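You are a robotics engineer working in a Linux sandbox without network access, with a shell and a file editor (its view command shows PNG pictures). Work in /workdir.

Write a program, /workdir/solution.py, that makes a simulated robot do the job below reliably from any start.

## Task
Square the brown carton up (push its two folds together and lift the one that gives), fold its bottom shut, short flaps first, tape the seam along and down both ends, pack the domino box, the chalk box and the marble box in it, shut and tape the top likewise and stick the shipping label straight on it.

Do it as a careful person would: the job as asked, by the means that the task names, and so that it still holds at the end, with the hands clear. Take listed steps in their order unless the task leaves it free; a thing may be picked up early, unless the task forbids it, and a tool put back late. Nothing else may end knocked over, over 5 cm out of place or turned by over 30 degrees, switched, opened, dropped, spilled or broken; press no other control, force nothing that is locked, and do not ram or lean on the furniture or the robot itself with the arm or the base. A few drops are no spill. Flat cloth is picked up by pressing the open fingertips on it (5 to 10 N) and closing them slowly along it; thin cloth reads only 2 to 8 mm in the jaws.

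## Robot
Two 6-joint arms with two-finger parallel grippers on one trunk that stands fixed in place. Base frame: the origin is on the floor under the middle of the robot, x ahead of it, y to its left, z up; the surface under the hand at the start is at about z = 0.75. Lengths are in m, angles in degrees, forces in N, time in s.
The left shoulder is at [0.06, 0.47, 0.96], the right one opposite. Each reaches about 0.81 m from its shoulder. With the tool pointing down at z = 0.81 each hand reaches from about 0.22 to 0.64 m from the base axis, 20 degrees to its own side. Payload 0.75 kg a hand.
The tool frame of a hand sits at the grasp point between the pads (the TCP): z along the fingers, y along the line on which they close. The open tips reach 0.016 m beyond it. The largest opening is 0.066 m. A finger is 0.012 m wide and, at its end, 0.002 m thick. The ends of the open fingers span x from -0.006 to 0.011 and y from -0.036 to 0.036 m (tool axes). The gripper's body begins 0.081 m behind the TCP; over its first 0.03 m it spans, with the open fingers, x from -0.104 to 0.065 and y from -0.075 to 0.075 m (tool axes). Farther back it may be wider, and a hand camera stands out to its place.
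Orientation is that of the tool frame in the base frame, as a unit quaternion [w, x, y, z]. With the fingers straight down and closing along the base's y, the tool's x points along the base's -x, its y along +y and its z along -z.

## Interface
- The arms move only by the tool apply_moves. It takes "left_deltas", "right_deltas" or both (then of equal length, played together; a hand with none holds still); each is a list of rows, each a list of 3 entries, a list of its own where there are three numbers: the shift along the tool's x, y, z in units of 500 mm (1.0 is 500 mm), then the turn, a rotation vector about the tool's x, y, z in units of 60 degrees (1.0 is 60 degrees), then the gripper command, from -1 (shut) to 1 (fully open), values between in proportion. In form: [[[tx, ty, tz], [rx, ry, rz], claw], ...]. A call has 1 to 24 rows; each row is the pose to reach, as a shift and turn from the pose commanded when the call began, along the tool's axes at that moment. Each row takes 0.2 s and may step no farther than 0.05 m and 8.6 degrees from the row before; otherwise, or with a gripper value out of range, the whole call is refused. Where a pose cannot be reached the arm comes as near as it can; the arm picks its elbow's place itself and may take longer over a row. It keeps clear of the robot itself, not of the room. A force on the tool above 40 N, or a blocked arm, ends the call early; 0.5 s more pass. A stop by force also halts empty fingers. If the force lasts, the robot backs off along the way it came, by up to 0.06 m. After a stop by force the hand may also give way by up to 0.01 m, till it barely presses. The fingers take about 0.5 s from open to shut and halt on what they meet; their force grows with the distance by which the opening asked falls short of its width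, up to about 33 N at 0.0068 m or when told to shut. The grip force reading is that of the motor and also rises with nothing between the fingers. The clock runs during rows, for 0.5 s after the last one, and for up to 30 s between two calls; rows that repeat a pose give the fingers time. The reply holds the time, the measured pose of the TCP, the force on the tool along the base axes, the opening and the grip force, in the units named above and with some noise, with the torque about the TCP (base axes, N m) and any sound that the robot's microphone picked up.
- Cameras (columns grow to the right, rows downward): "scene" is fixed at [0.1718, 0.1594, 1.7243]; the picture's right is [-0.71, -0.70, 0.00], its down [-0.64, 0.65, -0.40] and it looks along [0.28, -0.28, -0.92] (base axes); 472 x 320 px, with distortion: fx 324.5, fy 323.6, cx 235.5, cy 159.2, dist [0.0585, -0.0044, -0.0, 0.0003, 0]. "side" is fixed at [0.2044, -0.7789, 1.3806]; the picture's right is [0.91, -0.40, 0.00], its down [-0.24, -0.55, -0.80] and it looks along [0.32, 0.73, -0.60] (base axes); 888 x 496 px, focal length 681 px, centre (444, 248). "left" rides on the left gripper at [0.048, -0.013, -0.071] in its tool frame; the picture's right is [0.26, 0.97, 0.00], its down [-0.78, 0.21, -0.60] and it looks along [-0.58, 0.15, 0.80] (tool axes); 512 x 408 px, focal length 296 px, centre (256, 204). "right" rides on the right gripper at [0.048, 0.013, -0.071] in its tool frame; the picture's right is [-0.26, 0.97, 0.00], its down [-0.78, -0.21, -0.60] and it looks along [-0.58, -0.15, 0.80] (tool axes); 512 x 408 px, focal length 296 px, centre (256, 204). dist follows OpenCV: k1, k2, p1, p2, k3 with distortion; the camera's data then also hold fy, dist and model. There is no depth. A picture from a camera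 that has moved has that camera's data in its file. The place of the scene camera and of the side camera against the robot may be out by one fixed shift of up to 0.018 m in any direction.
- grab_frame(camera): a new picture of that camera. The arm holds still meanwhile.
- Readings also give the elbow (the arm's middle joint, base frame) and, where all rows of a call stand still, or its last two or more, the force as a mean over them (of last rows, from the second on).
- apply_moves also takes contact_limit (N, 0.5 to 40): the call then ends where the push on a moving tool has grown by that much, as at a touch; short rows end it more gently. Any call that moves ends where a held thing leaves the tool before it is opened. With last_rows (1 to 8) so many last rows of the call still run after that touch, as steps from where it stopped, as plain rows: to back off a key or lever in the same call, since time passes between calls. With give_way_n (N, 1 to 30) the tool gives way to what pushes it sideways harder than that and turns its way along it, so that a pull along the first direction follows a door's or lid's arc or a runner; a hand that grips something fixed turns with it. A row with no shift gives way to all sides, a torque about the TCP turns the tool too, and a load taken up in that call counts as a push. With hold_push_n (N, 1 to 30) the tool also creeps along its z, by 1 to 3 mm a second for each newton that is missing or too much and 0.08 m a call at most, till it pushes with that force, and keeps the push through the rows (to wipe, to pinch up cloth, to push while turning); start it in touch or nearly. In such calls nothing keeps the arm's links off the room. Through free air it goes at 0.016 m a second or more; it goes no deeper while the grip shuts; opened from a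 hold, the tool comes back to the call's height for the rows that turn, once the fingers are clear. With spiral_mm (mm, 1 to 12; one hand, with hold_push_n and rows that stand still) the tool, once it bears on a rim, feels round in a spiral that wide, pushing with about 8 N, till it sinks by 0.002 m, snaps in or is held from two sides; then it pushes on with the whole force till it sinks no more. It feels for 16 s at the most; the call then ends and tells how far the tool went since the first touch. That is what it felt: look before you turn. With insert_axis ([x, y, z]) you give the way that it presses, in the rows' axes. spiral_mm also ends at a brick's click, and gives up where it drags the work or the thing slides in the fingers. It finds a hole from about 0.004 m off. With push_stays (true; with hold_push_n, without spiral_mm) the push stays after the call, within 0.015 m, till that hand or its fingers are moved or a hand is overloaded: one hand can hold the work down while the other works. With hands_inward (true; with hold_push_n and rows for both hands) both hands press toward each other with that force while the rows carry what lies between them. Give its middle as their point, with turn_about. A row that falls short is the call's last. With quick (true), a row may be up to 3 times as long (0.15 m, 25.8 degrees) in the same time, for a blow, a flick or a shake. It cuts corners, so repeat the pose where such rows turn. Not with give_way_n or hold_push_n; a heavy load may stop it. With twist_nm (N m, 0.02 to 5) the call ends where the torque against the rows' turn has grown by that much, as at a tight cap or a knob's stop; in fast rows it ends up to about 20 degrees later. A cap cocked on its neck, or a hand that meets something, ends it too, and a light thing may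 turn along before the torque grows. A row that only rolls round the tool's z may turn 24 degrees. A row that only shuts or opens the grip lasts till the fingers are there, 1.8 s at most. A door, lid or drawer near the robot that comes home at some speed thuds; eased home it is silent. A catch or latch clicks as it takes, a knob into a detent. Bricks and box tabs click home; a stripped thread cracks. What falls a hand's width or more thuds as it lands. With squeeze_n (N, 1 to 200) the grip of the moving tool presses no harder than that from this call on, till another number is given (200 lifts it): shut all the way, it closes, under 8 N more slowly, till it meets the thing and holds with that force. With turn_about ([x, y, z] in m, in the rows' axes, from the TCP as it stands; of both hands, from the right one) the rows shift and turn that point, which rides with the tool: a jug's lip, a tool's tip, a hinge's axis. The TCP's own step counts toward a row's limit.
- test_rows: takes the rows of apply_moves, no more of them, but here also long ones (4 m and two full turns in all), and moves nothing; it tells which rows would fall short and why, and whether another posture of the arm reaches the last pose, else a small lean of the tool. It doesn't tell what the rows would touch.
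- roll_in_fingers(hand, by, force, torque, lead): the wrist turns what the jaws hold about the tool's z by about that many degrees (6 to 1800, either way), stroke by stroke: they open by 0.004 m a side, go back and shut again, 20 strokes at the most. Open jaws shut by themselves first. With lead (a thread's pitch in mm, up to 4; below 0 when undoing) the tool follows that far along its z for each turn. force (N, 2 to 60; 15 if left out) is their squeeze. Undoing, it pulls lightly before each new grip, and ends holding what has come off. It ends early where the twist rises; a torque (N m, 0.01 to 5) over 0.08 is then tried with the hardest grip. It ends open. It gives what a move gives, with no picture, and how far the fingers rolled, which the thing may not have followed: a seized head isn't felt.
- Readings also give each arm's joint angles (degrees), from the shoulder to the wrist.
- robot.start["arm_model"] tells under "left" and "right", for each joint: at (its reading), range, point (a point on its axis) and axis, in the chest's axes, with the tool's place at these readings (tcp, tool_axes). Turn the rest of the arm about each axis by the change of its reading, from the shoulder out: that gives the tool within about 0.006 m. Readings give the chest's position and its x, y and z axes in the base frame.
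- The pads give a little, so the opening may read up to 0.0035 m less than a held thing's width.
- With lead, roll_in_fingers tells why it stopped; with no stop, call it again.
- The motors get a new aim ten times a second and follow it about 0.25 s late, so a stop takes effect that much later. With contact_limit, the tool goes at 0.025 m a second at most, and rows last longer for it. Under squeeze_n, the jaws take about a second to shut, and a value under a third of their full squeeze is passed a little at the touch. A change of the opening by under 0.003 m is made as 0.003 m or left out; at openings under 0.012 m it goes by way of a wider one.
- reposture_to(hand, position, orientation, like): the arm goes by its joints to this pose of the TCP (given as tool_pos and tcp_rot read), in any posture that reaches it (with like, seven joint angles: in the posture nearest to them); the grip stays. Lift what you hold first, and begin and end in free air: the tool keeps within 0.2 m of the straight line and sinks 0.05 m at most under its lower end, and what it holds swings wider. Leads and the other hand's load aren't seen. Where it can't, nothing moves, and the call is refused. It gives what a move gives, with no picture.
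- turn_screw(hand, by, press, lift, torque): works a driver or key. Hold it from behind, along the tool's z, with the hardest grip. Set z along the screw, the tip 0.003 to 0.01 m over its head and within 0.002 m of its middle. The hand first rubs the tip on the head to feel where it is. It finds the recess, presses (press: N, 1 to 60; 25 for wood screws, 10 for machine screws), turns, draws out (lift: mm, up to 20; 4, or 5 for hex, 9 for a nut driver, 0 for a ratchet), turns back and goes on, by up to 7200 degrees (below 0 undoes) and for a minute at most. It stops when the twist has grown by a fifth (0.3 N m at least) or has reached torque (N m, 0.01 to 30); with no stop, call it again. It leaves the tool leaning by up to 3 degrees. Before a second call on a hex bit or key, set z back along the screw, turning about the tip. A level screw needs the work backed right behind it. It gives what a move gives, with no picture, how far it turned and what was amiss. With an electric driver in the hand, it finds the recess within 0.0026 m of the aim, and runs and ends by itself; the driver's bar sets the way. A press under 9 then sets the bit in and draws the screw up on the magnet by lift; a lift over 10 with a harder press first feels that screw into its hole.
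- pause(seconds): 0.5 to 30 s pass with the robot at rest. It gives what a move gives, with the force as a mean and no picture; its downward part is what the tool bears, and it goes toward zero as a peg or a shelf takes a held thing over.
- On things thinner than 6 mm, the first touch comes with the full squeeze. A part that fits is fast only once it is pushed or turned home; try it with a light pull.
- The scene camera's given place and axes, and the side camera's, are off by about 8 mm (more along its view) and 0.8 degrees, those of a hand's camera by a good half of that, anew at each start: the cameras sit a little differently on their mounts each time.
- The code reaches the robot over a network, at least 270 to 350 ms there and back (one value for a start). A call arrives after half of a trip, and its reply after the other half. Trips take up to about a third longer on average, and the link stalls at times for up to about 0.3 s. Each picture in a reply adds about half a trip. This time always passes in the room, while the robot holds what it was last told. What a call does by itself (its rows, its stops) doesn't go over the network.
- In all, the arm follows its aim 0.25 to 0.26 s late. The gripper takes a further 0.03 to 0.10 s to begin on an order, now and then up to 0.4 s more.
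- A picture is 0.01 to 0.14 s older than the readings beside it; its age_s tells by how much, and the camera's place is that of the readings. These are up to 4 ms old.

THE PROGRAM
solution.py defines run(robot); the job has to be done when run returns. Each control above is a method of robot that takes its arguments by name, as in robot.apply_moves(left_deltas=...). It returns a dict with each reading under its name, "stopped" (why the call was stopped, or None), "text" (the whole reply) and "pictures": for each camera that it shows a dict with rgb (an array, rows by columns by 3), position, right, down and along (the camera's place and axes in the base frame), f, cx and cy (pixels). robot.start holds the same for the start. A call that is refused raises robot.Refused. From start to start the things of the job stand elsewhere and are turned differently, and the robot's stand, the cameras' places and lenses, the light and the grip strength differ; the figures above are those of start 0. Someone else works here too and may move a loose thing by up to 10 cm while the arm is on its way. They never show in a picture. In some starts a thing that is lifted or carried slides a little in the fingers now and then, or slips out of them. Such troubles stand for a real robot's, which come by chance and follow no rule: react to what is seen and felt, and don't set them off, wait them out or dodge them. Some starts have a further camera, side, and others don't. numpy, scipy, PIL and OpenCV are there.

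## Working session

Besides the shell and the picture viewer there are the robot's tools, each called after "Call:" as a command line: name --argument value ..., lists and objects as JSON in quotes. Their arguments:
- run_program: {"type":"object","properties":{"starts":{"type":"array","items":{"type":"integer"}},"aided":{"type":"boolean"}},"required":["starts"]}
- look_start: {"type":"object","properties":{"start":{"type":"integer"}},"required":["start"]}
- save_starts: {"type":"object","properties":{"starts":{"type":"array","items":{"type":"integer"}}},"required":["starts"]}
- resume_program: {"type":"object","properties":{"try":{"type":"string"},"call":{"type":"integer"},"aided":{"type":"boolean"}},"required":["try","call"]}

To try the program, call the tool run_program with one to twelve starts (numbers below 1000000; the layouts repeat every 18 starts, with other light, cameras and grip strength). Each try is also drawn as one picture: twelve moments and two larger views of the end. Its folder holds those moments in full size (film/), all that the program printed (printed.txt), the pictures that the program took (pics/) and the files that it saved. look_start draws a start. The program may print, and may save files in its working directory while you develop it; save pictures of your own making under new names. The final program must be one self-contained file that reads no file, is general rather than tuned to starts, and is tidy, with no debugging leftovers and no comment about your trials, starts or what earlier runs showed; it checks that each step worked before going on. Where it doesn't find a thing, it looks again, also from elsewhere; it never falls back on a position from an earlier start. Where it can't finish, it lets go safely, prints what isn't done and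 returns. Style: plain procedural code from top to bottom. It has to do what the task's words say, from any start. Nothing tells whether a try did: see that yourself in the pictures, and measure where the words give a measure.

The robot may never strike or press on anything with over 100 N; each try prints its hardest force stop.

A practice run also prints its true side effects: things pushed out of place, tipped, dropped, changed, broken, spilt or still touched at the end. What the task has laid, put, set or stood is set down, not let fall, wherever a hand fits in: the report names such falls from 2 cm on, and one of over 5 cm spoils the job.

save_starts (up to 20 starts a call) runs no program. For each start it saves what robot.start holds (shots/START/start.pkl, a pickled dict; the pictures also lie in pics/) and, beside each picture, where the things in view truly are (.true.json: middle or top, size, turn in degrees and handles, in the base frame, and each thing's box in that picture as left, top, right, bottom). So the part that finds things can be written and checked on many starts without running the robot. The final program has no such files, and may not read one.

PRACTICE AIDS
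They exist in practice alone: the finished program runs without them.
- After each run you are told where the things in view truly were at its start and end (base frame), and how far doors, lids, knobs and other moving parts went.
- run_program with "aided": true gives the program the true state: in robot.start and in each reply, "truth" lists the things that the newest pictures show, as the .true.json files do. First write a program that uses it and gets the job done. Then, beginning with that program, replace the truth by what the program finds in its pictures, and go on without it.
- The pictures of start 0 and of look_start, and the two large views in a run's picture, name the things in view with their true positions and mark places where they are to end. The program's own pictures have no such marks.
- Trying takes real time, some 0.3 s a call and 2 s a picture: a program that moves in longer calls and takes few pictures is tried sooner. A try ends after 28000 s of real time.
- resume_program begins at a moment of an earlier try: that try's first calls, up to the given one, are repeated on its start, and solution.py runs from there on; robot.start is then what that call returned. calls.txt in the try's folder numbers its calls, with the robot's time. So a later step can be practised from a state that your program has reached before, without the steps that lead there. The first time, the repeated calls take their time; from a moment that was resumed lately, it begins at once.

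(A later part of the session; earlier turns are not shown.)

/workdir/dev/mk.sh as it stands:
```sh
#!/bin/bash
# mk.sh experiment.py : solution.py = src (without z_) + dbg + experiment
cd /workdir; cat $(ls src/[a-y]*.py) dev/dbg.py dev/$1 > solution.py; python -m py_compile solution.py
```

```bash
cd /workdir && cat src/j_tape.py src/k_pack.py src/l_label.py src/y_job.py
```

```text
# ---------------------------------------------------------------- taping

GRIP = np.array([-0.083, -0.0255, 0.023])       # where the lying gun is gripped
NOSE = np.array([0.104, -0.067, 0])             # the corner on which it is tipped up
GUN_MIDDLE = np.array([-0.01, -0.017, 0.029])
GUN_WAY = [np.array(q, float) for q in ((-10, -12, 122, 90, 55, 130), (0, -12, 102, 0, 16, 0), (0, -12, 102, 0, -16, 0),
                                        (0, -12, 105, -85, -40, 88))]       # turns the wrist over while the gun hangs
GUN_LEAN = 7        # the hand leans on the handle so that its camera sees the handle's end
GUN_EDGES = np.concatenate([        # what that camera sees of the held gun: the roll, the handle and its foot
    ring_edges((0.0017, 0.0029, 0.052), 0.0554, 14, 165, 240), ring_edges((0.0017, 0.0029, 0.052), 0.039, 8, 165, 230),
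    ring_edges((0.0017, 0.0029, 0.048), 0.0382, 7, 165, 225),
    line_edges((-0.075, -0.0141, 0.04), (-0.188, -0.0141, 0.04), piece=0.009),
    line_edges((-0.1, -0.0352, 0.03), (-0.175, -0.0352, 0.03), piece=0.011),
    line_edges((-0.1906, -0.0175, 0.0415), (-0.1906, -0.0335, 0.0415), piece=0.004),
    line_edges((-0.0568, -0.0135, 0.012), (-0.0568, -0.0355, 0.012), piece=0.005)])
END, TOP = LONG + CARD + 0.012, HIGH + 0.014       # the roller's middle on an end wall and on the top


def gun_axes(tilt, t):
    """The axes of the upright gun whose nose points down and by `tilt` toward t, the way that it tapes."""
    return axes_zx(np.cross(Z, t), t * sind(tilt) - Z * cosd(tilt))


def gun_in_hand(x):
    """The gun's place in the right hand when its handle is shifted by x[:3] and turned by x[3:] in the jaws."""
    R = turn(x[3:]) @ np.diag([1.0, -1, -1])
    return x[:3] - R @ GRIP, R


def hold_gun(x):
    """Note how the gun sits in the right hand."""
    p, R = gun_in_hand(x)
    S['right'].update(held=(p, R), point=p + R @ ROLLER, load=p + SHAPES['gun'][0][::3, 0] @ R.T)


def see_gun(aside=0.0):
    """See how the hanging gun has slid and swung in the jaws. The roller is then led `aside` to the left of its line."""
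    def model(x):
        at, axes = gun_in_hand(x)
        return moved((GUN_EDGES, []), p + R @ at, R @ axes)

    check(gap('right') > 0.015, 'the gun has slipped out of the hand')
    shot = dict(still_picture('right'), masks=[])
    p, R = shot['tool']
    fits = [refine([shot], model, (slide, -0.0005, deep, -1.5, GUN_LEAN - swung, 0), (0.0004, 0.0001, 0.0003, 0.2, 0.3, 0.15),
                   blurs=(4, 2.5, 1.6, 1)) for slide, deep, swung in product((-0.001, 0.004, 0.01, 0.017), (-0.002, 0.001), (0, 3, 6))]
    x = max(fits, key=lambda fit: fit[2])[0]
    hold_gun(np.array([x[0], 0, x[2] + 0.004 - aside, 0, x[4], 0]))


def with_gun(spot, point, axes):
    """The right hand's pose that brings a spot of the gun to a point."""
    p, R = S['right']['held']
    return (*placed(point, axes @ R.T, p + R @ spot), -1.0)


def tipping(x, roll, swing):
    """The right hand's poses from the gun lying at x to the gun in the air. It is too heavy to be lifted level."""
    flat, t = about_z(x[YAW]), heading(x[YAW] + 180 - swing)
    first, last, nose = flat @ turn(X * roll), gun_axes(-62, t), x[:3] + flat @ NOSE
    poses = [with_gun(GRIP, x[:3] + flat @ GRIP, first)]
    for _, axes in between((nose, first), (nose, last), 16):
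        poses.append(with_gun(NOSE, nose + Z * 0.01 * np.sqrt(1 - axes[2, 2] ** 2), axes))
    return poses + between(poses[-1], with_gun(NOSE, nose + Z * 0.15, gun_axes(-72, t)), 6)


def take_gun():
    """Pick the gun up and bring it over the table's far side. Gives where it lay and how it was taken."""
    def poses_of(option):
        poses = tipping(S['things']['gun'], *option)
        return [backed(poses[0], 0.1, 0.05)] + poses[::2]

    gripped = np.r_[np.zeros(4), GUN_LEAN, 0]
    S['right']['held'] = gun_in_hand(gripped)
    options = [(abs(roll) / 20 + abs(swing - 30) / 60, (roll, swing)) for roll in (0, 6, 11) for swing in (0, 15, 30, 45)]
    option = reach_for('gun', 'right', lambda: options, poses_of)
    move(right=poses_of(option)[0])
    x = S['things'].pop('gun')
    poses = tipping(x, *option)
    move(right=(*poses[0][:2], claw(0.05)), step=0.02, hold=1)
    set_grip('right', -1, hold=4, squeeze_n=200)
    check(0.015 < gap('right') < 0.028, 'the gun was missed')
    hold_gun(gripped)
    follow(right=poses[1:17])
    S['right']['weight'] = Z * 4.5, S['right']['held'][1] @ (GUN_MIDDLE - GRIP)
    follow(right=poses[17:])
    swing_joints('right', GUN_WAY)
    return x, option


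def put_gun_back(x, option):
    swing_joints('right', GUN_WAY[::-1])
    poses = tipping(x, *option)[::-1]
    swing_joints('right', [inverse('right', *poses[0][:2], near=GUN_WAY[0])])
    follow(right=poses[1:7])
    empty('right')
    follow(right=poses[7:], hold=1)
    set_grip('right', claw(0.05), hold=3)
    S['things']['gun'] = x
    move(right=backed(poses[-1], 0.1, 0.05))


def rolling(near, up, tilt, push=0 * Z):
    """The right hand's pose with the gun's roller at this place from the carton's middle."""
    middle, t, _ = seam()
    return (*with_gun(ROLLER, middle + t * near + Z * up, gun_axes(tilt, t)), push)


def start_tape():
    """Press the roller on the far end and roll it up. The tape takes only over the seam's line; False if it is not heard to."""
    t = seam()[1]
    swing_joints('right', [inverse('right', *rolling(-END - 0.025, 0.13, 10)[:2], near=GUN_WAY[-1])])
    for aside in (0, -0.008, 0.008):
        see_gun(aside)
        move(right=rolling(-END - 0.014, 0, 14), step=0.02, hold=1)
        S['heard'] = ''
        move(right=rolling(-END, 0, 14, t * 8), step=0.003, hold=2)
        move(right=rolling(-END, TOP - 0.012, 14, t * 8), step=0.006)
        if 'rip' in S['heard']:
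            return True
        move(right=rolling(-END - 0.02, TOP, 14), step=0.006)
    return False


def cut_tape():
    """Roll down the near end and tip the gun till its blade cuts."""
    t = seam()[1]
    move(right=rolling(END + 0.008, TOP - 0.004, -54), step=0.004)
    move(right=rolling(END + 0.006, TOP - 0.026, -54), step=0.004)
    move(right=rolling(END, TOP - 0.026, -54, -t * 10), step=0.003)
    move(right=rolling(END, -0.008, -54, -t * 10), step=0.006, hold=1)
    S['heard'] = S['heard'].rpartition('rip')[2]
    for tilt in (-48, -42, -36, -30, -24):
        if 'snap' not in S['heard']:
            move(right=rolling(END, -0.008, tilt, -t * 9), step=0.006, hold=1)
    move(right=rolling(END + 0.03, 0, -30), step=0.006, hold=1)
    move(right=rolling(END + 0.01, 0.12, -25))


def lay_tape():
    """Roll the tape up the far end, along the seam and down the near end. The left hand lets go once the tape holds."""
    _, t, w = seam()
    if start_tape():
        for target in (rolling(-END + 0.004, TOP + 0.006, 14, t * 6), rolling(-END + 0.034, TOP + 0.003, 12),
                       rolling(-END + 0.034, TOP, 8, -Z * 7)):
            move(right=target, step=0.004)
        move(right=rolling(-0.025, TOP, -20, -Z * 8), step=0.008)
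    if 'rip' not in S['heard'] or 'snap' in S['heard']:
        return shift('right', Z * 0.1)
    lift_off('left', Z * 0.05 + w * 0.06 + t * 0.02)
    press('left', [pressing(0, 0.06, R) for R in from_left((9, 20, 32, -5), (49, 57))])
    move(right=rolling(0.06, TOP, -45, -Z * 9), step=0.008)
    move(right=rolling(END - 0.012, TOP, -56, -Z * 8), step=0.008, hold=1)
    cut_tape()
    lift_off('left', Z * 0.1 + w * 0.1)
    park('left')


def tape_shown(shots, points, normal):
    """How much deeper the colour is at points of the seam's line, on both its sides, than on the card beside them."""
    spots = points[:, None, None] + np.outer((-0.052, -0.044, -0.007, 0.007, 0.044, 0.052), seam()[2])[:, None]
    best = np.full(len(points), -np.inf)
    for shot in shots:
        level, pixels = np.log(cv2.blur(shot['rgb'], (3, 3)).astype(np.float32) + 10), project(shot, spots[:, :, 0])
        depth = sample(level[..., 0] - level[..., 2], pixels)[..., 0]
        seen = sample(free_view(shot), pixels).min((1, 2)) * (unit(shot['p'] - points.mean(0)) @ normal > 0.25)
        best = np.maximum(best, np.where(seen > 0, depth[:, 2:4].min(1) - np.median(depth[:, [0, 1, 4, 5]], 1), -np.inf))
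    return best


def taped():
    """Whether the tape lies on all of the seam and down both ends."""
    shots = see_carton()
    middle, t, w = seam()
    shown = []
    for hand, out in (('left', t), ('right', -t)):
        points = middle + out * (LONG + CARD) + np.outer((0.022, 0.03, 0.038), Z)
        shots.append(look(hand, np.vstack([points - w * 0.06, points + w * 0.06]), 0.25, 50, out))
        shown.append(tape_shown(shots, points, out))
    shown.append(tape_shown(shots, middle + Z * (HIGH + 0.002) + np.outer(np.linspace(-0.1, 0.1, 21), t), Z))
    return (np.concatenate(shown) > 0.12).all()


def close_end():
    """Fold the carton's upper end shut and tape it."""
    fold_short_flaps()
    fold_long_flaps()
    for _ in range(4):
        if not S['left']['push'].any():
            hold_seam()
        see_carton(['right'])
        taken = take_gun()
        lay_tape()
        put_gun_back(*taken)
        if not S['left']['push'].any() and taped():
            return
    raise Failed('the tape does not lie along all of the seam')


# ---------------------------------------------------------------- packing

STOWED = {          # how far toward the carton's near end each box goes, on to which height, and how the hand may lean
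    'domino box': (0.032, 0.007, (0, 8)), 'chalk box': (0.035, 0.041, (0, 8)), 'marble box': (-0.0735, 0.007, (22, 27, 32))}


def pack_spot():
    """The carton's place for packing: far to the right, which leaves table that both hands reach."""
    x = upright(True)
    side = x[:3] + np.outer((-0.06, 0, 0.06), X) - Y * (WIDE + 0.01)
    x[1] -= max([far for far in np.arange(0, 0.101, 0.01) if bare_round(side - Y * far).min() > 0.012] or [0])
    x[YAW] = 0
    return x


def flare_flaps():
    """Bend both long flaps outward at once, so that a hand gets down between them."""
    def flaring(hand, angle, option):
        k = LEFT if hand == 'left' else RIGHT
        return on_edge(k, angle, 0.055, *option, (outward(k) * 2 - Z * 4) * ramp(angle, 5, -22))

    chosen = {hand: approach(hand, list(product((20, 35, 5), (48, 56, 64))), lambda option: [
        shifted(flaring(hand, 8, option), Z * 0.045), flaring(hand, 0, option), flaring(hand, -62, option)]) for hand in HANDS}

    def poses_at(angle, up=0.0):
        return {hand: shifted(flaring(hand, angle, chosen[hand]), Z * up) if up else flaring(hand, angle, chosen[hand]) for hand in HANDS}

    move(**poses_at(8, 0.005), step=0.012)
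    sweep(poses_at, 5, -62, 4, hold=1)
    sweep(lambda angle: poses_at(angle, 0.002), -62, -25, 6)
    move(**poses_at(-25, 0.05))


def grasps(name, leans):
    """Ways to hold a box by its sides: the tool's pose in the box's axes, which may be turned to look alike."""
    return [(*placed(Z * (ITEMS[name][2] - 0.014), axes_zx(X * sind(lean) - Z * cosd(lean), X * sense), (0.002, 0, TIP)), more)
            for lean, sense, more in product(leans, (-1, 1), range(0, 360, TOPS[name][4]))]


def holding(place, grasp, grip=-1.0, up=0.0):
    """A hand's pose on a box at this place."""
    return place[:3] + about_z(place[YAW]) @ grasp[0] + Z * up, about_z(place[YAW]) @ grasp[1], grip


def box_poses(name, x, grasp, way):
    """A hand's poses from over a box at x down to it, and with it through the places of a way."""
    x, grip = x + [0, 0, 0, grasp[2]], claw(ITEMS[name][1])
    lifted, over = holding(x, grasp, grip, way[0][2] - x[2]), holding(way[0], grasp, grip)
    return [holding(x, grasp, 1.0, 0.07), holding(x, grasp, 1.0), lifted, *between(lifted, over, 3)] + [
        holding(place, grasp, grip) for place in way[1:]]


def stowing(name):
    """The places of a box on its way down into the carton."""
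    (near, floor, _), (middle, t, _) = STOWED[name], seam()
    return [np.r_[(middle + t * near * part)[:2], middle[2] - HIGH - 0.002 + up, yaw_of(-t)]
            for part, up in ((0.6, 0.195), (0.6, 0.08), (1, 0.07), (1, floor - 0.001))]


def stowing_cost(name, x):
    """What speaks against the right hand packing a box that lies at x."""
    boxes = room(name)
    return min(rate('right', box_poses(name, x, grasp, stowing(name))[:4], boxes)[0] for grasp in grasps(name, STOWED[name][2][:1]))


def pick_box(hand, name, leans, ways):
    """Grip a box and take it to the beginning of the best of some (cost, way) pairs. Gives grasp and way if it is held."""
    def poses_of(option):
        return box_poses(name, S['things'][name], *option)

    options = [(cost, (grasp, way)) for cost, way in ways for grasp in grasps(name, leans)]
    option = reach_for(name, hand, lambda: options, poses_of)
    above, at, lifted, *_ = poses_of(option)
    move(**{hand: shifted(at, Z * 0.03)})
    move(**{hand: at}, step=0.01, hold=1)
    if pose(hand)[0][2] < at[0][2] + 0.006:
        set_grip(hand, -1, hold=6, squeeze_n=12)
    if not -0.005 < gap(hand) - ITEMS[name][1] < 0.004:
        set_grip(hand, 1.0)
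        move(**{hand: above})
        return None
    over = holding(option[1][0], option[0])
    poses = between(aim(hand), (*lifted[:2], -1.0), rows_needed(at, lifted, 0.02))
    if carry(hand, poses + between(poses[-1], over, rows_needed(lifted, over, 0.025))):
        S['things'][name] = option[1][0]
        return option
    find(name)
    return None


def set_box(hand, name, grasp, way):
    """Lower a held box along a way, let go of it and come back."""
    move(**{hand: holding(way[0], grasp)}, step=0.02)
    for place in way[1:]:
        move(**{hand: holding(place, grasp)}, step=0.008 + 0.1 * (place[2] - way[-1][2]), hold=1)
    set_grip(hand, claw(ITEMS[name][1] + 0.011), hold=3)
    S['things'][name] = way[-1]
    for place in way[-2::-1]:
        move(**{hand: holding(place, grasp, claw(ITEMS[name][1] + 0.011))}, step=0.02)


def hand_over(name):
    """Set a box down with the left hand on bare table where the right one can take it."""
    boxes, ways = room(name, 'table'), []
    for x, y, yaw in product(np.arange(0.24, 0.43, 0.03), np.arange(-0.1, 0.09, 0.02), range(-90, 90, 30)):
        place = np.array([x, y, S['table'] - 0.001, yaw])
        points = model_of(name)(place)[0][:, 0]
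        if bare_round(points).min() > 0.01 and clearance((points, 0), boxes) > 0.025:
            ways.append((stowing_cost(name, place), [place + [0, 0, 0.075, 0], place]))
    option = pick_box('left', name, (0, 14), sorted(ways, key=lambda pair: pair[0])[:40])
    if option:
        set_box('left', name, *option)


def stow(name):
    """Set a box into the carton with the right hand, and see where it has come to lie."""
    option = pick_box('right', name, STOWED[name][2], [(0, stowing(name))])
    if option:
        before = S['things']['carton']
        see_carton(['left'])
        if norm(S['things']['carton'][:2] - before[:2]) < 0.008:
            S['things']['carton'] = before
        set_box('right', name, option[0], stowing(name))
        still_there('carton', ['right'])
        still_there(name, ['right'])


def in_carton(name):
    middle, t, w = seam()
    off = S['things'][name][:3] - middle
    return abs(off @ t) < LONG and abs(off @ w) < WIDE and off[2] < 0


def pack():
    flare_flaps()
    note_flaps(left=-28, right=-28)
    see_carton(flaps=(LEFT, RIGHT))
    for name in ITEMS:
        for _ in range(6):
            if in_carton(name):
                break
            if stowing_cost(name, S['things'][name]) < 3:
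                stow(name)
            else:
                hand_over(name)
        check(in_carton(name), f'the {name} is not in the carton')
    for name in ITEMS:
        del S['things'][name]


# ---------------------------------------------------------------- the label

HELD = 0.014        # how much of the label's end is between the fingers
LABEL_LEFT = 0.034      # how far to the left of the seam the label's middle goes


def on_label(point, way, pitch, sense, grip=-1.0):
    """The left hand with one finger over the other and its tips at a point. It points along a way and down by `pitch`."""
    return (*placed(point, axes_zy(way * cosd(pitch) - Z * sind(pitch), Z * sense), (0.002, 0, TIP)), grip)


def peeling(option):
    """The left hand's poses on to the label's free end, and away with it."""
    x = S['things']['label']
    way = heading(x[YAW])
    end = x[:3] + Z * LABEL[2] - way * (LABEL[0] - HELD)
    return [on_label(end + way * on + Z * up, way, *option, claw(width)) for on, up, width in (
        (-0.035, 0.04, 0.035), (-0.027, 0.002, 0.035), (0, -0.003, 0.035), (-0.02, 0.035, 0), (-0.03, 0.08, 0), (-0.02, 0.12, 0))]


def laying(up, sense, back=0.0, grip=-1.0):
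    """The left hand's pose with the label's held end this high over the carton and its free end at its place."""
    middle, t, w = seam()
    near = np.sqrt((2 * LABEL[0] - HELD) ** 2 - min(up, 0.045) ** 2) - LABEL[0] + back
    return on_label(middle + t * near + w * LABEL_LEFT + Z * (HIGH + 0.002 + up), -t, np.interp(up, (0.012, 0.045), (26, 12)), sense, grip)


def dabbing(near, width):
    """Poses of the right hand with its tips on the label, this far apart across it."""
    w = seam()[2]
    return [(*pressing(near, LABEL_LEFT, axes_zy(leaning(lean, 0), w * sense), width)[:3], -Z * 7)
            for lean in (-12, 0, -24) for sense in (1, -1)]


def take_label():
    """Peel the label off its feeder and hold it over the carton. Gives which finger is uppermost."""
    def options():
        costs = {sense: rate('left', [laying(up, sense) for up in (0.1, 0.045, 0.012)], room('carton'))[0] for sense in (1, -1)}
        return [(abs(pitch - 22) / 20 + costs[sense], (pitch, sense)) for pitch, sense in product((22, 30, 38, 45), costs)]

    option = reach_for('label', 'left', options, peeling)
    poses = peeling(option)
    move(left=poses[1], hold=1)
    move(left=poses[2], step=0.008, hold=1)
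    set_grip('left', -1, hold=4, squeeze_n=200)
    for target, step in zip(poses[3:], (0.005, 0.008, 0.02)):
        move(left=target, step=step)
    S['left']['load'] = outline([-0.038, -0.04, 0], [0.038, 0.04, 0.115])
    approach('left', [option[1]], lambda sense: [laying(up, sense) for up in (0.1, 0.045, 0.012)])
    S['left']['load'] = None
    return option[1]


def stick_label():
    """Lay the label's free end on the carton, pin it there, let go of the other end and press it all down."""
    sense = take_label()
    middle, t, w = seam()
    look('right', middle + Z * 0.12 + w * LABEL_LEFT + np.outer((-0.06, 0, 0.06), t), 0.3, 45, -w)
    for up in (0.06, 0.045, 0.03, 0.02):
        move(left=laying(up, sense), step=0.005, hold=1)
    press('right', dabbing(-0.04, 0.05))
    move(left=laying(0.02, sense, 0, claw(0.014)), hold=3)
    move(left=laying(0.018, sense, 0.03, claw(0.014)), step=0.004, hold=1)
    move(left=laying(0.06, sense, 0.06, claw(0.014)))
    park('left')
    for near in (-0.015, 0.015, 0.04):
        target = pressing(near, LABEL_LEFT, aim('right')[1], 0.05)
        move(right=shifted(aim('right'), Z * 0.025), step=0.01)
        move(right=shifted(target, Z * 0.025))
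        set_on('right', (*target[:3], -Z * 7))
    lift_off('right')
    look('right', middle + Z * HIGH + w * LABEL_LEFT + np.outer((-0.06, 0, 0.06), t), 0.28, 15)


# ---------------------------------------------------------------- the job

def close_bottom():
    stand_on_flaps()
    close_end()


def fill():
    turn_over(pack_spot())
    pack()


def close_top():
    stand_carton(upright(True), 0)
    close_end()


STEPS = (('finding the things', survey), ('squaring the carton up', square_up), ('shutting and taping the bottom', close_bottom),
         ('packing the boxes', fill), ('shutting and taping the top', close_top), ('sticking the label on', stick_label))
```

```bash
cd /workdir && cat dev/dbg.py; bash dev/mk.sh e56.py; cat dev/tr.sh
```

```text
# ---- dev only
import pickle, os, time, traceback
np.set_printoptions(precision=4, suppress=True, linewidth=170)
DBG={'n':0,'T':{},'now':{},'quiet':False}
START=int(os.getcwd().split('start')[-1]) if 'start' in os.getcwd() else -1
def A(*v): return np.array(v,float)
_call=call; _picture=picture
def call(name,**kw):
    r=_call(name,**kw); DBG['n']+=1
    if r.get('truth'):
        DBG['now']={t['name']:t for t in r['truth']}; DBG['T'].update(DBG['now'])
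    if 'time' in r:
        extra=[l for l in r['text'].split('\n') if not l.startswith(('time','left_','right_','chest','left joints','right joints','stops so far'))]
        if extra and not DBG['quiet']: print('   >>',DBG['n'],[e[:150] for e in extra])
        with open('trace.txt','a') as f:
            where='>'.join(x.name for x in traceback.extract_stack()[:-1] if x.filename.endswith('solution.py') and x.name not in('run','stages','move','swing_joints','play','follow','<module>','call'))
            if extra: f.write('      >> %s %s\n'%([e[:200] for e in extra],[np.round(joints(h)).astype(int).tolist() for h in HANDS]))
            f.write('%d t=%.0f %s %s | %s\n'%(DBG['n'],r['time'],where,' '.join('%s %s e%s F%s g%.1f'%(h[0].upper(),np.round(pose(h)[0]*1000).astype(int),np.round((pose(h)[0]-aim(h)[0])*1000).astype(int),np.round(r[h+'_wrist_force']).astype(int),gap(h)*1000) for h in HANDS if h+'_deltas' in kw),ctext()+gtext()))
    return r
def picture(hand):
    s=_picture(hand); s['n']=DBG['n']; pickle.dump(dict(s,truth=DBG.get('now'),things=dict(S['things'])),open('shot_%03d.pkl'%DBG['n'],'wb')); return s
def mark(name):
    open('marks.txt','a').write('%s %d t %.0f cpu %.0f\n'%(name,DBG['n'],S['read']['time'],time.process_time())); pickle.dump(({k:v for k,v in S.items() if k!='robot'},DBG),open(f'state_{name}.pkl','wb'))
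def resume(robot,run,name):
    a,b=pickle.load(open(f'/workdir/runs/{run}/state_{name}.pkl','rb')); S.update(heard=''); S.update(a); DBG.update(b); S['robot']=robot; patch_view()
def ctruth(T=None):
    """front wall centre, axes (u,v,w), theta, flaps from whatever truth parts are listed"""
    T=T or DBG['now']; P={n[13:]:t for n,t in T.items() if n.startswith('brown carton ') and 'pivot' in t}
    w=[P[n]['now'] for n in('left wall','right wall') if n in P]+[180-P[n]['now'] for n in('back wall',) if n in P]
    t=w[0] if w else DBG.get('theta',90); DBG['theta']=t
    e=A(-cosd(t),0,sind(t)); n=A(sind(t),0,cosd(t)); a=A(.11,0,.0015); b=A(-.11,0,.0015); U,V=X,Y
    M={'left wall':(a+.15*e,-V),'right wall':(b,-V),'back wall':(b+.15*e,-V)}
    for end,s in(('bottom',-1),('top',1)):
        M[f'front {end} flap']=(s*.0505*V,-s*U); M[f'back {end} flap']=(b+.15*e+A(.11,0,.00175)+s*.0505*V,s*U)
        M[f'left {end} flap']=(a+.075*e+n*.00175+s*.047*V,-s*e); M[f'right {end} flap']=(b+.075*e-n*.00175+s*.047*V,s*e)
    ks=[k for k in P if k in M]
    if len(ks)<2: return None
    F=A(1,-1,1); m=np.array([M[k][0]*F for k in ks]); d=np.array([P[k]['pivot'] for k in ks])
    H=(d-d.mean(0)).T@(m-m.mean(0))+0.01*sum(np.outer(P[k]['axis'],M[k][1]*F) for k in ks)
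    Uu,_,Vt=np.linalg.svd(H); R=Uu@np.diag([1,1,np.linalg.det(Uu@Vt)])@Vt
    return d.mean(0)-R@m.mean(0),R*F,t,{''.join(x[0] if x not in('back','bottom') else x[:2] for x in k.split()[:2]):P[k]['now'] for k in ks if 'flap' in k}
def ctext(T=None):
    c=ctruth(T)
    if c is None: return ''
    O,R,t,f=c; mid=O+R@A(-.075*cosd(t),0,.075*sind(t)+.0015)
    return 'C%s y%.1f up%s th%.0f %s'%(np.round(mid*1000).astype(int),wrap(yaw_of(R[:,0] if abs(R[2,0])<.7 else R[:,2]),180),np.round(np.degrees(np.arcsin(R[2]))).astype(int),t,' '.join('%s=%.0f'%kv for kv in sorted(f.items()) if abs(kv[1])>2))
def side():
    if "side" in DBG.get("cams",()): call("grab_frame",camera="side")
def scene(): call('grab_frame',camera='scene')
def gtruth():
    g=DBG['now'].get('red tape gun')
    if not g: return None
    p,R=pose('right'); d=unit(np.array(g['centre'])-g['handles'][0]); z=unit(R[:,2]-d*(d@R[:,2])); a=turn(z*10.3)@d; b=np.cross(-z,a)
    return np.array(g['centre'])+a*.037+b*.009+z*.029,np.column_stack([a,b,-z])
def gtext():
    g=gtruth()
    if 'gun' in S['things'] or g is None or 'carton' not in S['things']: return ''
    p,R=pose('right'); r=g[0]+g[1]@ROLLER; m,t,w=seam(); c=ctruth()
    if c: m=c[0]+c[1]@A(-.075*cosd(c[2]),0,.075*sind(c[2])+.0015)
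    return ' G piv%.0f inp%.0f tool%s carton%s'%(np.degrees(np.arcsin(g[1][:,0]@R[:,2])),np.degrees(np.arcsin(g[1][:,0]@R[:,1])),np.round(R.T@(r-p)*1000).astype(int),np.round(A(t,w,Z)@(r-m)*1000).astype(int))
def rep(tag):
    print(tag,DBG['n'],np.round(S['things']['carton'][:3]*1000),np.round(S['things']['carton'][3:11]),ctext()); mark(tag)
def rep(tag):
    print(tag,DBG['n'],np.round(S['things']['carton'][:3]*1000),np.round(S['things']['carton'][3:11]),ctext()); mark(tag)
def guarded(f):
    try: f()
    except Failed as e: print('FAILED',e,[(x.name,x.lineno) for x in traceback.extract_tb(e.__traceback__)][1:]); mark('failed')

def patch_view():
    for h in HANDS:
        if 'view' not in S[h]:
            s=situated(dict(rgb=np.zeros((408,512,3),np.uint8),f=296.0,c=A(255.5,203.5),hand=h,q=PARKED[h],other=PARKED[h],gap=.066))
            S[h]['view']=dict(f=s['f'],c=s['c'],free=free_view(dict(s,masks=s['masks'][:2])))
#!/bin/bash
# tr.sh run from [to] : trace lines
awk -v a=$2 -v b=${3:-9999} '/^ +>>/{m=$0;next} $1>=a&&$1<=b&&$0!~/still_picture/{if(m)print m; print} {m=""}' /workdir/runs/$1/trace.txt | sed 's/\[ */[/g; s/  */ /g; s/[a-z_]*>\([a-z_]*>[a-z_]*\)/\1/g' | cut -c1-${4:-210}
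```

Call:
run_program --starts '[0,1,3]' --aided true

```text
start 0: the program ran to its end; ended at 267 s after 121 calls; force stops 0; side effects: none; picture: runs/077_start0/film.png
truly, at the start (base frame, m): brown carton middle [0.44, -0.107, 0.752], turned -120.0 degrees; domino box middle [0.322, 0.154, 0.773], turned -97.0 degrees; brown carton inside top [0.402, -0.085, 0.828], turned -120.0 degrees; chalk box middle [0.41, 0.123, 0.77], turned -90.0 degrees; marble box middle [0.423, 0.232, 0.778], turned -86.0 degrees; shipping label middle [0.537, 0.139, 0.831], turned -94.0 degrees; black packing board middle [0.439, 0.181, 0.753], turned -94.0 degrees; brown carton front bottom flap middle [0.363, -0.063, 0.752], turned to 0.0 degrees (shut 90.0, open 0.0); label feeder middle [0.563, 0.137, 0.793], turned -94.0 degrees; brown carton left bottom flap middle [0.384, -0.035, 0.758], turned to 0.0 degrees (shut 90.0, open 0.0); brown carton back bottom flap middle [0.289, -0.193, 0.761], turned to 0.0 degrees (shut 90.0, open 0.0); brown carton left wall middle [0.458, -0.077, 0.758], turned to 2.0 degrees (shut 90.0, open 0.0); brown carton back wall middle [0.366, -0.237, 0.761], turned to 178.0 degrees (shut 90.0, open 0.0); brown carton right bottom flap middle [0.275, -0.226, 0.754], turned to -0.0 degrees (shut 90.0, open 0.0); brown carton right wall middle [0.348, -0.268, 0.754], turned to 2.0 degrees (shut 90.0, open 0.0); brown carton left top flap middle [0.531, -0.119, 0.758], turned to 0.0 degrees (shut 90.0, open 0.0)
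truly, at the end (base frame, m): domino box middle [0.322, 0.154, 0.773], turned -97.0 degrees; brown carton inside top [0.411, -0.08, 0.828], turned -120.0 degrees; chalk box middle [0.41, 0.123, 0.77], turned -90.0 degrees; marble box middle [0.423, 0.232, 0.778], turned -86.0 degrees; shipping label middle [0.537, 0.139, 0.831], turned -94.0 degrees; brown carton left bottom flap middle [0.393, -0.03, 0.758], turned to -0.1 degrees (shut 90.0, open 0.0); brown carton front bottom flap middle [0.372, -0.058, 0.752], turned to 0.5 degrees (shut 90.0, open 0.0); brown carton left wall middle [0.467, -0.072, 0.758], turned to 2.0 degrees (shut 90.0, open 0.0); brown carton right wall middle [0.357, -0.263, 0.754], turned to 2.0 degrees (shut 90.0, open 0.0); brown carton back wall middle [0.375, -0.232, 0.761], turned to 178.0 degrees (shut 90.0, open 0.0); brown carton right bottom flap middle [0.284, -0.221, 0.754], turned to 0.2 degrees (shut 90.0, open 0.0); brown carton right top flap middle [0.431, -0.305, 0.754], turned to -0.0 degrees (shut 90.0, open 0.0); brown carton back bottom flap middle [0.298, -0.188, 0.761], turned to 0.0 degrees (shut 90.0, open 0.0); brown carton back top flap middle [0.452, -0.277, 0.761], turned to 0.0 degrees (shut 90.0, open 0.0); label feeder middle [0.563, 0.137, 0.793], turned -94.0 degrees; brown carton left top flap middle [0.541, -0.114, 0.758], turned to 0.0 degrees (shut 90.0, open 0.0)
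truly, parts that move: brown carton front bottom flap turns from 90 (shut) to 0 (open) degrees: 0 at the start, 0 to 0.5 on the way, 0.5 at the end; brown carton left bottom flap turns from 90 (shut) to 0 (open) degrees: 0 at the start, -0.1 to 0 on the way, -0.1 at the end; brown carton back bottom flap turns from 90 (shut) to 0 (open) degrees: 0 at the start, 0 to 0 on the way, 0 at the end; brown carton left wall turns from 90 (shut) to 0 (open) degrees: 2 at the start, 2 to 2 on the way, 2 at the end; brown carton back wall turns from 90 (shut) to 0 (open) degrees: 178 at the start, 178 to 178 on the way, 178 at the end; brown carton right bottom flap turns from 90 (shut) to 0 (open) degrees: -0 at the start, -0 to 0.2 on the way, 0.2 at the end; brown carton right wall turns from 90 (shut) to 0 (open) degrees: 2 at the start, 2 to 2 on the way, 2 at the end; brown carton left top flap turns from 90 (shut) to 0 (open) degrees: 0 at the start, 0 to 0 on the way, 0 at the end
FAILED the carton does not come square [('stages', 2139), ('g', 2115), ('square_up', 1297)]

start 1: the program ran to its end; ended at 1345 s after 584 calls; force stops 0; side effects: parcel back top is still touched; parcel front top is still touched; picture: runs/077_start1/film.png
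truly, at the start (base frame, m): domino box middle [0.273, 0.247, 0.773], turned -98.0 degrees; brown carton inside top [0.317, -0.008, 0.828], turned -90.0 degrees; chalk box middle [0.361, 0.214, 0.77], turned -91.0 degrees; marble box middle [0.375, 0.323, 0.778], turned -87.0 degrees; shipping label middle [0.487, 0.228, 0.831], turned -95.0 degrees; brown carton left wall middle [0.362, 0.027, 0.758], turned to 2.0 degrees (shut 90.0, open 0.0); brown carton front bottom flap middle [0.273, -0.009, 0.752], turned to 0.0 degrees (shut 90.0, open 0.0); brown carton left bottom flap middle [0.277, 0.027, 0.758], turned to 0.0 degrees (shut 90.0, open 0.0); brown carton back wall middle [0.363, -0.158, 0.761], turned to 178.0 degrees (shut 90.0, open 0.0); brown carton front top flap middle [0.451, -0.008, 0.752], turned to 0.0 degrees (shut 90.0, open 0.0); brown carton left top flap middle [0.447, 0.028, 0.758], turned to 0.0 degrees (shut 90.0, open 0.0); brown carton back bottom flap middle [0.274, -0.158, 0.761], turned to 0.0 degrees (shut 90.0, open 0.0); brown carton back top flap middle [0.452, -0.157, 0.761], turned to 0.0 degrees (shut 90.0, open 0.0); black packing board middle [0.391, 0.272, 0.753], turned -95.0 degrees; brown carton right wall middle [0.363, -0.193, 0.754], turned to 2.0 degrees (shut 90.0, open 0.0); brown carton right bottom flap middle [0.278, -0.194, 0.754], turned to -0.0 degrees (shut 90.0, open 0.0)
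truly, at the end (base frame, m): brown carton middle [0.36, -0.232, 0.802], turned 156.0 degrees; domino box middle [0.363, -0.147, 0.774], turned -25.0 degrees; brown carton inside top [0.391, -0.162, 0.758], turned 156.0 degrees; chalk box middle [0.361, -0.147, 0.805], turned -22.0 degrees; marble box middle [0.458, -0.194, 0.78], turned -115.0 degrees; shipping label middle [0.487, 0.228, 0.831], turned -95.0 degrees; brown carton right top flap middle [0.322, -0.129, 0.849], turned to 90.0 degrees (shut 90.0, open 0.0); brown carton back top flap middle [0.401, -0.124, 0.853], turned to 90.3 degrees (shut 90.0, open 0.0); brown carton right wall middle [0.286, -0.115, 0.802], turned to 87.5 degrees (shut 90.0, open 0.0); brown carton front top flap middle [0.375, -0.197, 0.853], turned to 90.3 degrees (shut 90.0, open 0.0); brown carton right bottom flap middle [0.322, -0.129, 0.755], turned to 89.7 degrees (shut 90.0, open 0.0); brown carton back wall middle [0.417, -0.09, 0.802], turned to 92.5 degrees (shut 90.0, open 0.0); red tape gun middle [0.392, -0.382, 0.785], turned 6.0 degrees; green side board middle [0.359, -0.402, 0.753], turned -90.0 degrees; brown carton back bottom flap middle [0.401, -0.124, 0.752], turned to 90.0 degrees (shut 90.0, open 0.0); brown carton left top flap middle [0.455, -0.193, 0.849], turned to 90.0 degrees (shut 90.0, open 0.0)
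truly, parts that move: brown carton left wall turns from 90 (shut) to 0 (open) degrees: 2 at the start, 2 to 135 on the way, 87.5 at the end; brown carton front bottom flap turns from 90 (shut) to 0 (open) degrees: 0 at the start, -1.5 to 90.3 on the way, 90 at the end; brown carton left bottom flap turns from 90 (shut) to 0 (open) degrees: 0 at the start, 0 to 107.6 on the way, 89.7 at the end; brown carton back wall turns from 90 (shut) to 0 (open) degrees: 178 at the start, 45 to 178 on the way, 92.5 at the end; brown carton front top flap turns from 90 (shut) to 0 (open) degrees: 0 at the start, -62.3 to 90.3 on the way, 90.3 at the end; brown carton left top flap turns from 90 (shut) to 0 (open) degrees: 0 at the start, 0 to 104.3 on the way, 90 at the end; brown carton back bottom flap turns from 90 (shut) to 0 (open) degrees: 0 at the start, -1.7 to 90.3 on the way, 90 at the end; brown carton back top flap turns from 90 (shut) to 0 (open) degrees: 0 at the start, -55.6 to 90.3 on the way, 90.3 at the end
FAILED the tape does not lie along all of the seam [('stages', 2139), ('close_top', 2031), ('g', 2115), ('close_end', 1790)]

start 3: the program ran to its end; ended at 259 s after 111 calls; force stops 0; side effects: parcel left is still touched; parcel back bottom is still touched; picture: runs/077_start3/film.png
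truly, at the start (base frame, m): domino box middle [0.393, 0.176, 0.773], turned -86.0 degrees; brown carton inside top [0.384, -0.052, 0.828], turned -98.0 degrees; chalk box middle [0.485, 0.162, 0.77], turned -79.0 degrees; marble box middle [0.477, 0.272, 0.778], turned -75.0 degrees; shipping label middle [0.606, 0.201, 0.831], turned -83.0 degrees; brown carton back bottom flap middle [0.32, -0.194, 0.761], turned to 0.0 degrees (shut 90.0, open 0.0); brown carton front bottom flap middle [0.341, -0.046, 0.752], turned to 0.0 degrees (shut 90.0, open 0.0); black packing board middle [0.503, 0.224, 0.753], turned -83.0 degrees; brown carton left bottom flap middle [0.349, -0.011, 0.758], turned to 0.0 degrees (shut 90.0, open 0.0); brown carton back wall middle [0.408, -0.206, 0.761], turned to 178.0 degrees (shut 90.0, open 0.0); brown carton right bottom flap middle [0.319, -0.229, 0.754], turned to -0.0 degrees (shut 90.0, open 0.0); brown carton left wall middle [0.433, -0.023, 0.758], turned to 2.0 degrees (shut 90.0, open 0.0); brown carton right wall middle [0.403, -0.241, 0.754], turned to 2.0 degrees (shut 90.0, open 0.0); label feeder middle [0.632, 0.204, 0.793], turned -83.0 degrees; brown carton back top flap middle [0.496, -0.218, 0.761], turned to 0.0 degrees (shut 90.0, open 0.0); brown carton front top flap middle [0.517, -0.07, 0.752], turned to 0.0 degrees (shut 90.0, open 0.0)
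truly, at the end (base frame, m): brown carton middle [0.392, -0.086, 0.876], turned -147.0 degrees; domino box middle [0.393, 0.176, 0.773], turned -86.0 degrees; brown carton inside top [0.434, -0.15, 0.921], turned -147.0 degrees; chalk box middle [0.485, 0.162, 0.77], turned -79.0 degrees; marble box middle [0.477, 0.272, 0.778], turned -75.0 degrees; shipping label middle [0.606, 0.201, 0.831], turned -83.0 degrees; brown carton front bottom flap middle [0.392, -0.085, 0.965], turned to -1.3 degrees (shut 90.0, open 0.0); brown carton left bottom flap middle [0.452, -0.095, 0.961], turned to 1.4 degrees (shut 90.0, open 0.0); brown carton left wall middle [0.453, -0.095, 0.876], turned to 29.8 degrees (shut 90.0, open 0.0); brown carton back bottom flap middle [0.326, -0.222, 0.965], turned to 0.5 degrees (shut 90.0, open 0.0); brown carton back wall middle [0.326, -0.222, 0.876], turned to 150.2 degrees (shut 90.0, open 0.0); brown carton right bottom flap middle [0.266, -0.213, 0.961], turned to 1.2 degrees (shut 90.0, open 0.0); brown carton front top flap middle [0.392, -0.086, 0.788], turned to 0.2 degrees (shut 90.0, open 0.0); brown carton left top flap middle [0.453, -0.095, 0.791], turned to 0.0 degrees (shut 90.0, open 0.0); brown carton right wall middle [0.265, -0.213, 0.876], turned to 29.8 degrees (shut 90.0, open 0.0); brown carton back top flap middle [0.328, -0.225, 0.788], turned to -5.0 degrees (shut 90.0, open 0.0)
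truly, parts that move: brown carton back bottom flap turns from 90 (shut) to 0 (open) degrees: 0 at the start, -4.6 to 0.5 on the way, 0.5 at the end; brown carton front bottom flap turns from 90 (shut) to 0 (open) degrees: 0 at the start, -1.4 to 0.4 on the way, -1.3 at the end; brown carton left bottom flap turns from 90 (shut) to 0 (open) degrees: 0 at the start, 0 to 2.1 on the way, 1.4 at the end; brown carton back wall turns from 90 (shut) to 0 (open) degrees: 178 at the start, 51.7 to 178 on the way, 150.2 at the end; brown carton right bottom flap turns from 90 (shut) to 0 (open) degrees: -0 at the start, -0 to 1.5 on the way, 1.2 at the end; brown carton left wall turns from 90 (shut) to 0 (open) degrees: 2 at the start, 2 to 128.3 on the way, 29.8 at the end; brown carton right wall turns from 90 (shut) to 0 (open) degrees: 2 at the start, 2 to 128.3 on the way, 29.8 at the end; brown carton back top flap turns from 90 (shut) to 0 (open) degrees: 0 at the start, -5 to 0 on the way, -5 at the end
FAILED the left hand does not bear on the carton as it should [('stages', 2139), ('close_bottom', 2021), ('g', 2115), ('close_end', 1780), ('g', 2115), ('fold_long_flaps', 1577), ('fold_long_flap', 1563), ('set_on', 1527), ('check_bearing', 1519), ('check', 20)]
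```

```bash
cd /workdir; for s in 0 1 3; do echo == $s; cut -c1-230 runs/077_start$s/log.txt; done; cat runs/077_start1/marks.txt
```

```text
== 0
38 survey [ 398 -180  755] [59  0 90  2  0  0  0  0] C[ 403 -173  756] y60.1 up[ 0  0 90] th2 
51 open_carton False
71 open_carton False
93 open_carton False
115 open_carton False
== 1
38 survey [364 -88 755] [90  0 90  2  0  0  0  0] C[362 -83 756] y-89.6 up[ 0  0 90] th2 
54 open_carton False
81 open_carton True
87 square_up [ 420 -128  823] [87  0 90 91  0  0  0  0] C[ 416 -123  829] y87.1 up[ 0  0 90] th92 
106 stand_carton [ 389 -148  875] [-22   0   0  96   2  -1  -2   0] C[ 390 -145  876] y-21.6 up[  0 -90   0] th84 
106 stand_on_flaps [ 389 -148  875] [-22   0   0  96   2  -1  -2   0] C[ 390 -145  876] y-21.6 up[  0 -90   0] th84 
115 fold_short_flaps [ 389 -148  875] [-22   0   0  96  90  90  -2   0] C[ 385 -151  876] y-18.8 up[  0 -90   0] th88 lbo=105 rbo=103
149 fold_long_flaps [ 389 -148  875] [-22   0   0  96  90  90  90  90] C[ 382 -153  876] y-19.3 up[  0 -90   0] th88 babo=90 fbo=90 ft=2 lbo=90 rbo=90
165 take_gun [ 388 -159  871] [-20   0   0  96  90  90  90  90] C[ 382 -152  876] y-19.4 up[  0 -90   0] th88 babo=90 fbo=90 lbo=90 rbo=90
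168 see_gun [183.3  34.5  -6.2] piv -0.6  G piv-3 inp-1 tool[183  37  -5] carton[-155   20  133]
171 start_tape True  G piv-2 inp-5 tool[186  23  -5] carton[-126   -2   44]
204 put_gun_back [ 388 -159  871] [-20   0   0  96  90  90  90  90] C[ 387 -156  876] y-18.5 up[  0 -90   0] th88 babo=90 fbo=90 lbo=90 rbo=90
213 tape_shown [82, 80, 82]
216 tape_shown [31, 31, 34]
216 tape_shown [46, 45, 45, 44, 45, 46, 46, 48, 46, 48, 52, 54, 54, 54, 54, 53, 52, 51, 52, 55, 55]
216 taped True
216 close_end [ 391 -162  874] [-19   0   0  96  90  90  90  90] C[ 387 -155  876] y-18.5 up[  0 -90   0] th88 babo=90 fbo=90 lbo=90 rbo=90
253 stand_carton [ 396 -197  802] [ 2  0  0 87  3  2  1 -1] C[ 396 -194  802] y3.0 up[ 0 90  0] th88 fbo=90 rbo=90
253 turn_over [ 396 -197  802] [ 2  0  0 87  3  2  1 -1] C[ 396 -194  802] y3.0 up[ 0 90  0] th88 fbo=90 rbo=90
277 set_box ('left', 'domino box')
296 set_box ('right', 'domino box')
312 set_box ('left', 'chalk box')
332 set_box ('right', 'chalk box')
347 set_box ('left', 'marble box')
366 set_box ('right', 'marble box')
376 still_there marble box
376 pack [ 395 -197  799] [  2   0   0  87   3   2 -27 -32] C[ 394 -190  802] y1.7 up[ 0 90  0] th88 babo=90 bat=-26 fbo=90 ft=-30 lbo=90
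391 stand_carton [ 395 -158  800] [-21   0   0  87  -1   1 -26 -32] C[ 393 -153  802] y-20.0 up[ 0 90  0] th88 bat=-26 ft=-30 rbo=90
399 fold_short_flaps [ 395 -158  800] [-21   0   0  87  90  90 -26 -32] C[ 393 -153  802] y-19.9 up[ 0 90  0] th88 babo=90 bat=-26 fbo=90 ft=-30 lbo=90 lt=104 rbo=90 rt=105
434 fold_long_flaps [ 395 -158  800] [-21   0   0  87  90  90  90  90] C[ 389 -162  802] y-24.2 up[ 0 90  0] th88 babo=90 bat=90 fbo=90 ft=90 lt=90 rbo=90 rt=90
447 still_there gun
459 take_gun [ 389 -168  800] [-25   0   0  87  90  90  90  90] C[ 389 -162  802] y-24.2 up[ 0 90  0] th88 babo=90 bat=90 fbo=90 ft=90 lt=90 rbo=90 rt=90
462 see_gun [184.9  34.5  -9.3] piv -2.3  G piv-3 inp-1 tool[184  38  -5] carton[-151   18  133]
465 start_tape True  G piv-2 inp-6 tool[188  18  -3] carton[-125    0   45]
479 put_gun_back [ 389 -168  800] [-25   0   0  87  90  90  90  90] C[ 389 -161  802] y-24.2 up[ 0 90  0] th88 babo=90 bat=90 ft=90 lt=90 rbo=90 rt=90
494 take_gun [ 388 -167  800] [-25   0   0  87  90  90  90  90] C[ 389 -161  802] y-24.2 up[ 0 90  0] th88 babo=90 bat=90 fbo=90 ft=90 lt=90 rbo=90 rt=90
497 see_gun [183.3  34.5 -11.6] piv -2.5  G piv-3 inp-1 tool[183  37  -6] carton[-150   17  134]
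500 start_tape True  G piv-2 inp-7 tool[187  16  -5] carton[-125    0   45]
514 put_gun_back [ 388 -167  800] [-25   0   0  87  90  90  90  90] C[ 389 -161  802] y-24.3 up[ 0 90  0] th88 babo=90 bat=90 ft=90 lt=90 rbo=90 rt=90
529 take_gun [ 389 -167  801] [-25   0   0  87  90  90  90  90] C[ 389 -161  802] y-24.3 up[ 0 90  0] th88 babo=90 bat=90 fbo=90 ft=90 lt=90 rbo=90 rt=90
532 see_gun [182.3  34.5  -9.4] piv -1.7  G piv-2 inp-1 tool[182  38  -5] carton[-150   19  137]
535 start_tape True  G piv-1 inp-7 tool[186  16  -3] carton[-126    0   46]
549 put_gun_back [ 389 -167  801] [-25   0   0  87  90  90  90  90] C[ 388 -161  802] y-24.2 up[ 0 90  0] th88 babo=90 bat=90 ft=90 lt=90 rbo=90 rt=90
564 take_gun [ 389 -167  801] [-25   0   0  87  90  90  90  90] C[ 388 -161  802] y-24.3 up[ 0 90  0] th88 babo=90 bat=90 fbo=90 ft=90 lt=90 rbo=90 rt=90
567 see_gun [182.9  34.5 -11.7] piv -2.6  G piv-3 inp-0 tool[182  40  -7] carton[-150   18  139]
570 start_tape True  G piv-2 inp-7 tool[186  18  -5] carton[-124   -1   46]
584 put_gun_back [ 389 -167  801] [-25   0   0  87  90  90  90  90] C[ 388 -161  802] y-24.3 up[ 0 90  0] th88 babo=90 bat=90 ft=90 lt=90 rbo=90 rt=90
== 3
38 survey [ 422 -138  757] [81  0 90  2  0  0  0  0] C[ 418 -132  756] y82.0 up[ 0  0 90] th2 
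59 open_carton True
66 square_up [ 422 -124  827] [90  0 90 87  0  0  0  0] C[ 423 -115  828] y-88.4 up[ 0  0 90] th82 
78 still_there carton
97 stand_carton [ 404 -160  879] [-23   0   0  98   0  -1   0  -1] C[ 404 -155  876] y-21.4 up[  0 -90   0] th82 
97 stand_on_flaps [ 404 -160  879] [-23   0   0  98   0  -1   0  -1] C[ 404 -155  876] y-21.4 up[  0 -90   0] th82 
105 fold_short_flaps [ 404 -160  879] [-23   0   0  98  90  90   0  -1] C[ 360 -154  876] y32.9 up[  0 -90   0] th30 bat=-4
survey1 38 t 52 cpu 18
square_up1 87 t 178 cpu 23
stand_carton1 106 t 226 cpu 28
stand_on_flaps1 106 t 226 cpu 28
fold_short_flaps1 115 t 252 cpu 28
fold_long_flaps1 149 t 323 cpu 29
take_gun1 165 t 366 cpu 30
put_gun_back1 204 t 463 cpu 32
close_end1 216 t 487 cpu 34
stand_carton2 253 t 571 cpu 41
turn_over1 253 t 571 cpu 41
pack1 376 t 834 cpu 62
stand_carton3 391 t 859 cpu 65
fold_short_flaps2 399 t 882 cpu 65
fold_long_flaps2 434 t 958 cpu 66
take_gun2 459 t 1020 cpu 70
put_gun_back2 479 t 1072 cpu 72
take_gun3 494 t 1112 cpu 73
put_gun_back3 514 t 1163 cpu 74
take_gun4 529 t 1203 cpu 76
put_gun_back4 549 t 1254 cpu 77
take_gun5 564 t 1294 cpu 78
put_gun_back5 584 t 1345 cpu 79
failed 584 t 1345 cpu 79
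```

```bash
cd /workdir && bash dev/tr.sh 077_start0 36 70 200
```

```text
36 t=54 g>survey>calibrate | C[403 -173 756] y60.1 up[0 0 90] th2 
39 t=88 g>square_upg>open_carton>travel L [468 6 835] e[-3 3 -1] F[-6 6 1] g0.0 | C[403 -172 756] y60.2 up[0 0 90] th2 
40 t=93 g>square_upg>open_carton>travel R [276 -338 842] e[0 -2 1] F[-2 -2 2] g29.9 | C[403 -172 756] y60.2 up[0 0 90] th2 
45 t=99 g>square_upg>open_carton L [468 10 775] e[0 4 -2] F[1 -2 3] g0.0 R [281 -334 785] e[3 1 2] F[2 0 2] g29.9 | C[403 -172 756] y60.2 up[0 0 90] th2 
46 t=101 g>square_upg>open_carton L [467 8 762] e[-1 2 -3] F[-10 12 10] g0.0 R [280 -333 772] e[3 2 2] F[1 -1 11] g29.9 | C[403 -173 758] y60.2 up[2 0 88] th2 
47 t=103 g>square_upg>open_carton L [467 6 762] e[-1 0 -3] F[6 -7 -3] g0.0 R [285 -324 774] e[3 1 3] F[-5 -4 2] g29.9 | C[404 -172 757] y60.0 up[2 0 88] th2 
48 t=104 g>square_upg>open_carton L [466 6 762] e[-2 0 -3] F[11 -2 -5] g0.0 R [287 -320 773] e[4 5 3] F[-3 -6 9] g29.9 | C[404 -172 758] y60.1 up[2 0 88] th2 
49 t=105 g>square_upg>open_carton L [466 6 762] e[-3 0 -3] F[8 -5 -5] g0.0 R [288 -320 773] e[5 5 2] F[1 -2 12] g29.9 | C[404 -172 758] y60.1 up[2 0 88] th2 
50 t=106 g>square_upg>open_carton L [473 14 775] e[1 1 4] F[4 -5 -4] g0.0 R [281 -331 776] e[2 1 0] F[4 4 -4] g29.9 | C[403 -173 757] y60.2 up[1 0 89] th2 
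51 t=108 g>square_upg>open_carton L [469 6 840] e[1 -1 4] F[1 1 -3] g0.0 R [276 -336 840] e[-1 -1 -1] F[0 0 -4] g29.9 | C[403 -172 756] y60.2 up[0 0 90] th2 
52 t=114 g>square_upsee_carton>look>travel L [332 -25 1005] e[10 -2 -14] F[5 -6 -1] g66.0 | C[403 -173 756] y60.2 up[0 0 90] th2 
53 t=115 g>square_upsee_carton>look>travel L [321 -24 1021] e[-1 -1 2] F[6 -7 0] g66.0 | C[403 -173 756] y60.2 up[0 0 90] th2 
56 t=120 g>square_upsee_carton>look>travel R [307 -331 1025] e[0 2 -3] F[6 1 2] g66.0 | C[403 -172 756] y60.2 up[0 0 90] th2 
59 t=134 g>square_upg>open_carton>travel L [472 5 832] e[0 2 -2] F[-7 7 1] g0.0 | C[403 -172 756] y60.2 up[0 0 90] th2 
60 t=137 g>square_upg>open_carton>travel R [276 -335 842] e[1 1 2] F[-5 -4 0] g29.9 | C[403 -172 756] y60.2 up[0 0 90] th2 
65 t=143 g>square_upg>open_carton L [471 9 775] e[1 2 -2] F[0 0 2] g0.0 R [279 -331 786] e[2 2 3] F[0 0 3] g29.9 | C[403 -172 756] y60.2 up[0 0 90] th2 
66 t=145 g>square_upg>open_carton L [468 10 762] e[-2 4 -2] F[-7 8 14] g0.0 R [279 -332 773] e[2 1 2] F[2 0 6] g29.9 | C[403 -172 757] y60.4 up[2 0 88] th2 
67 t=147 g>square_upg>open_carton L [470 9 762] e[0 2 -2] F[-3 6 7] g0.0 R [283 -325 773] e[1 -1 2] F[-7 -8 7] g29.9 | C[407 -168 757] y59.8 up[2 0 88] th2 
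68 t=148 g>square_upg>open_carton L [462 0 763] e[-8 -6 -2] F[4 0 0] g0.0 R [290 -315 774] e[8 9 3] F[-3 -2 2] g29.9 | C[402 -177 757] y60.7 up[2 0 88] th2 
69 t=150 g>square_upg>open_carton L [462 0 764] e[-8 -6 -1] F[7 -7 -5] g0.0 R [289 -316 774] e[7 8 4] F[0 0 2] g29.9 | C[401 -180 757] y61.2 up[2 0 88] th2 
70 t=151 g>square_upg>open_carton L [476 13 776] e[2 -1 6] F[7 -8 -3] g0.0 R [280 -329 775] e[2 2 0] F[4 3 -5] g29.9 | C[400 -181 757] y61.3 up[1 0 89] th2 
```

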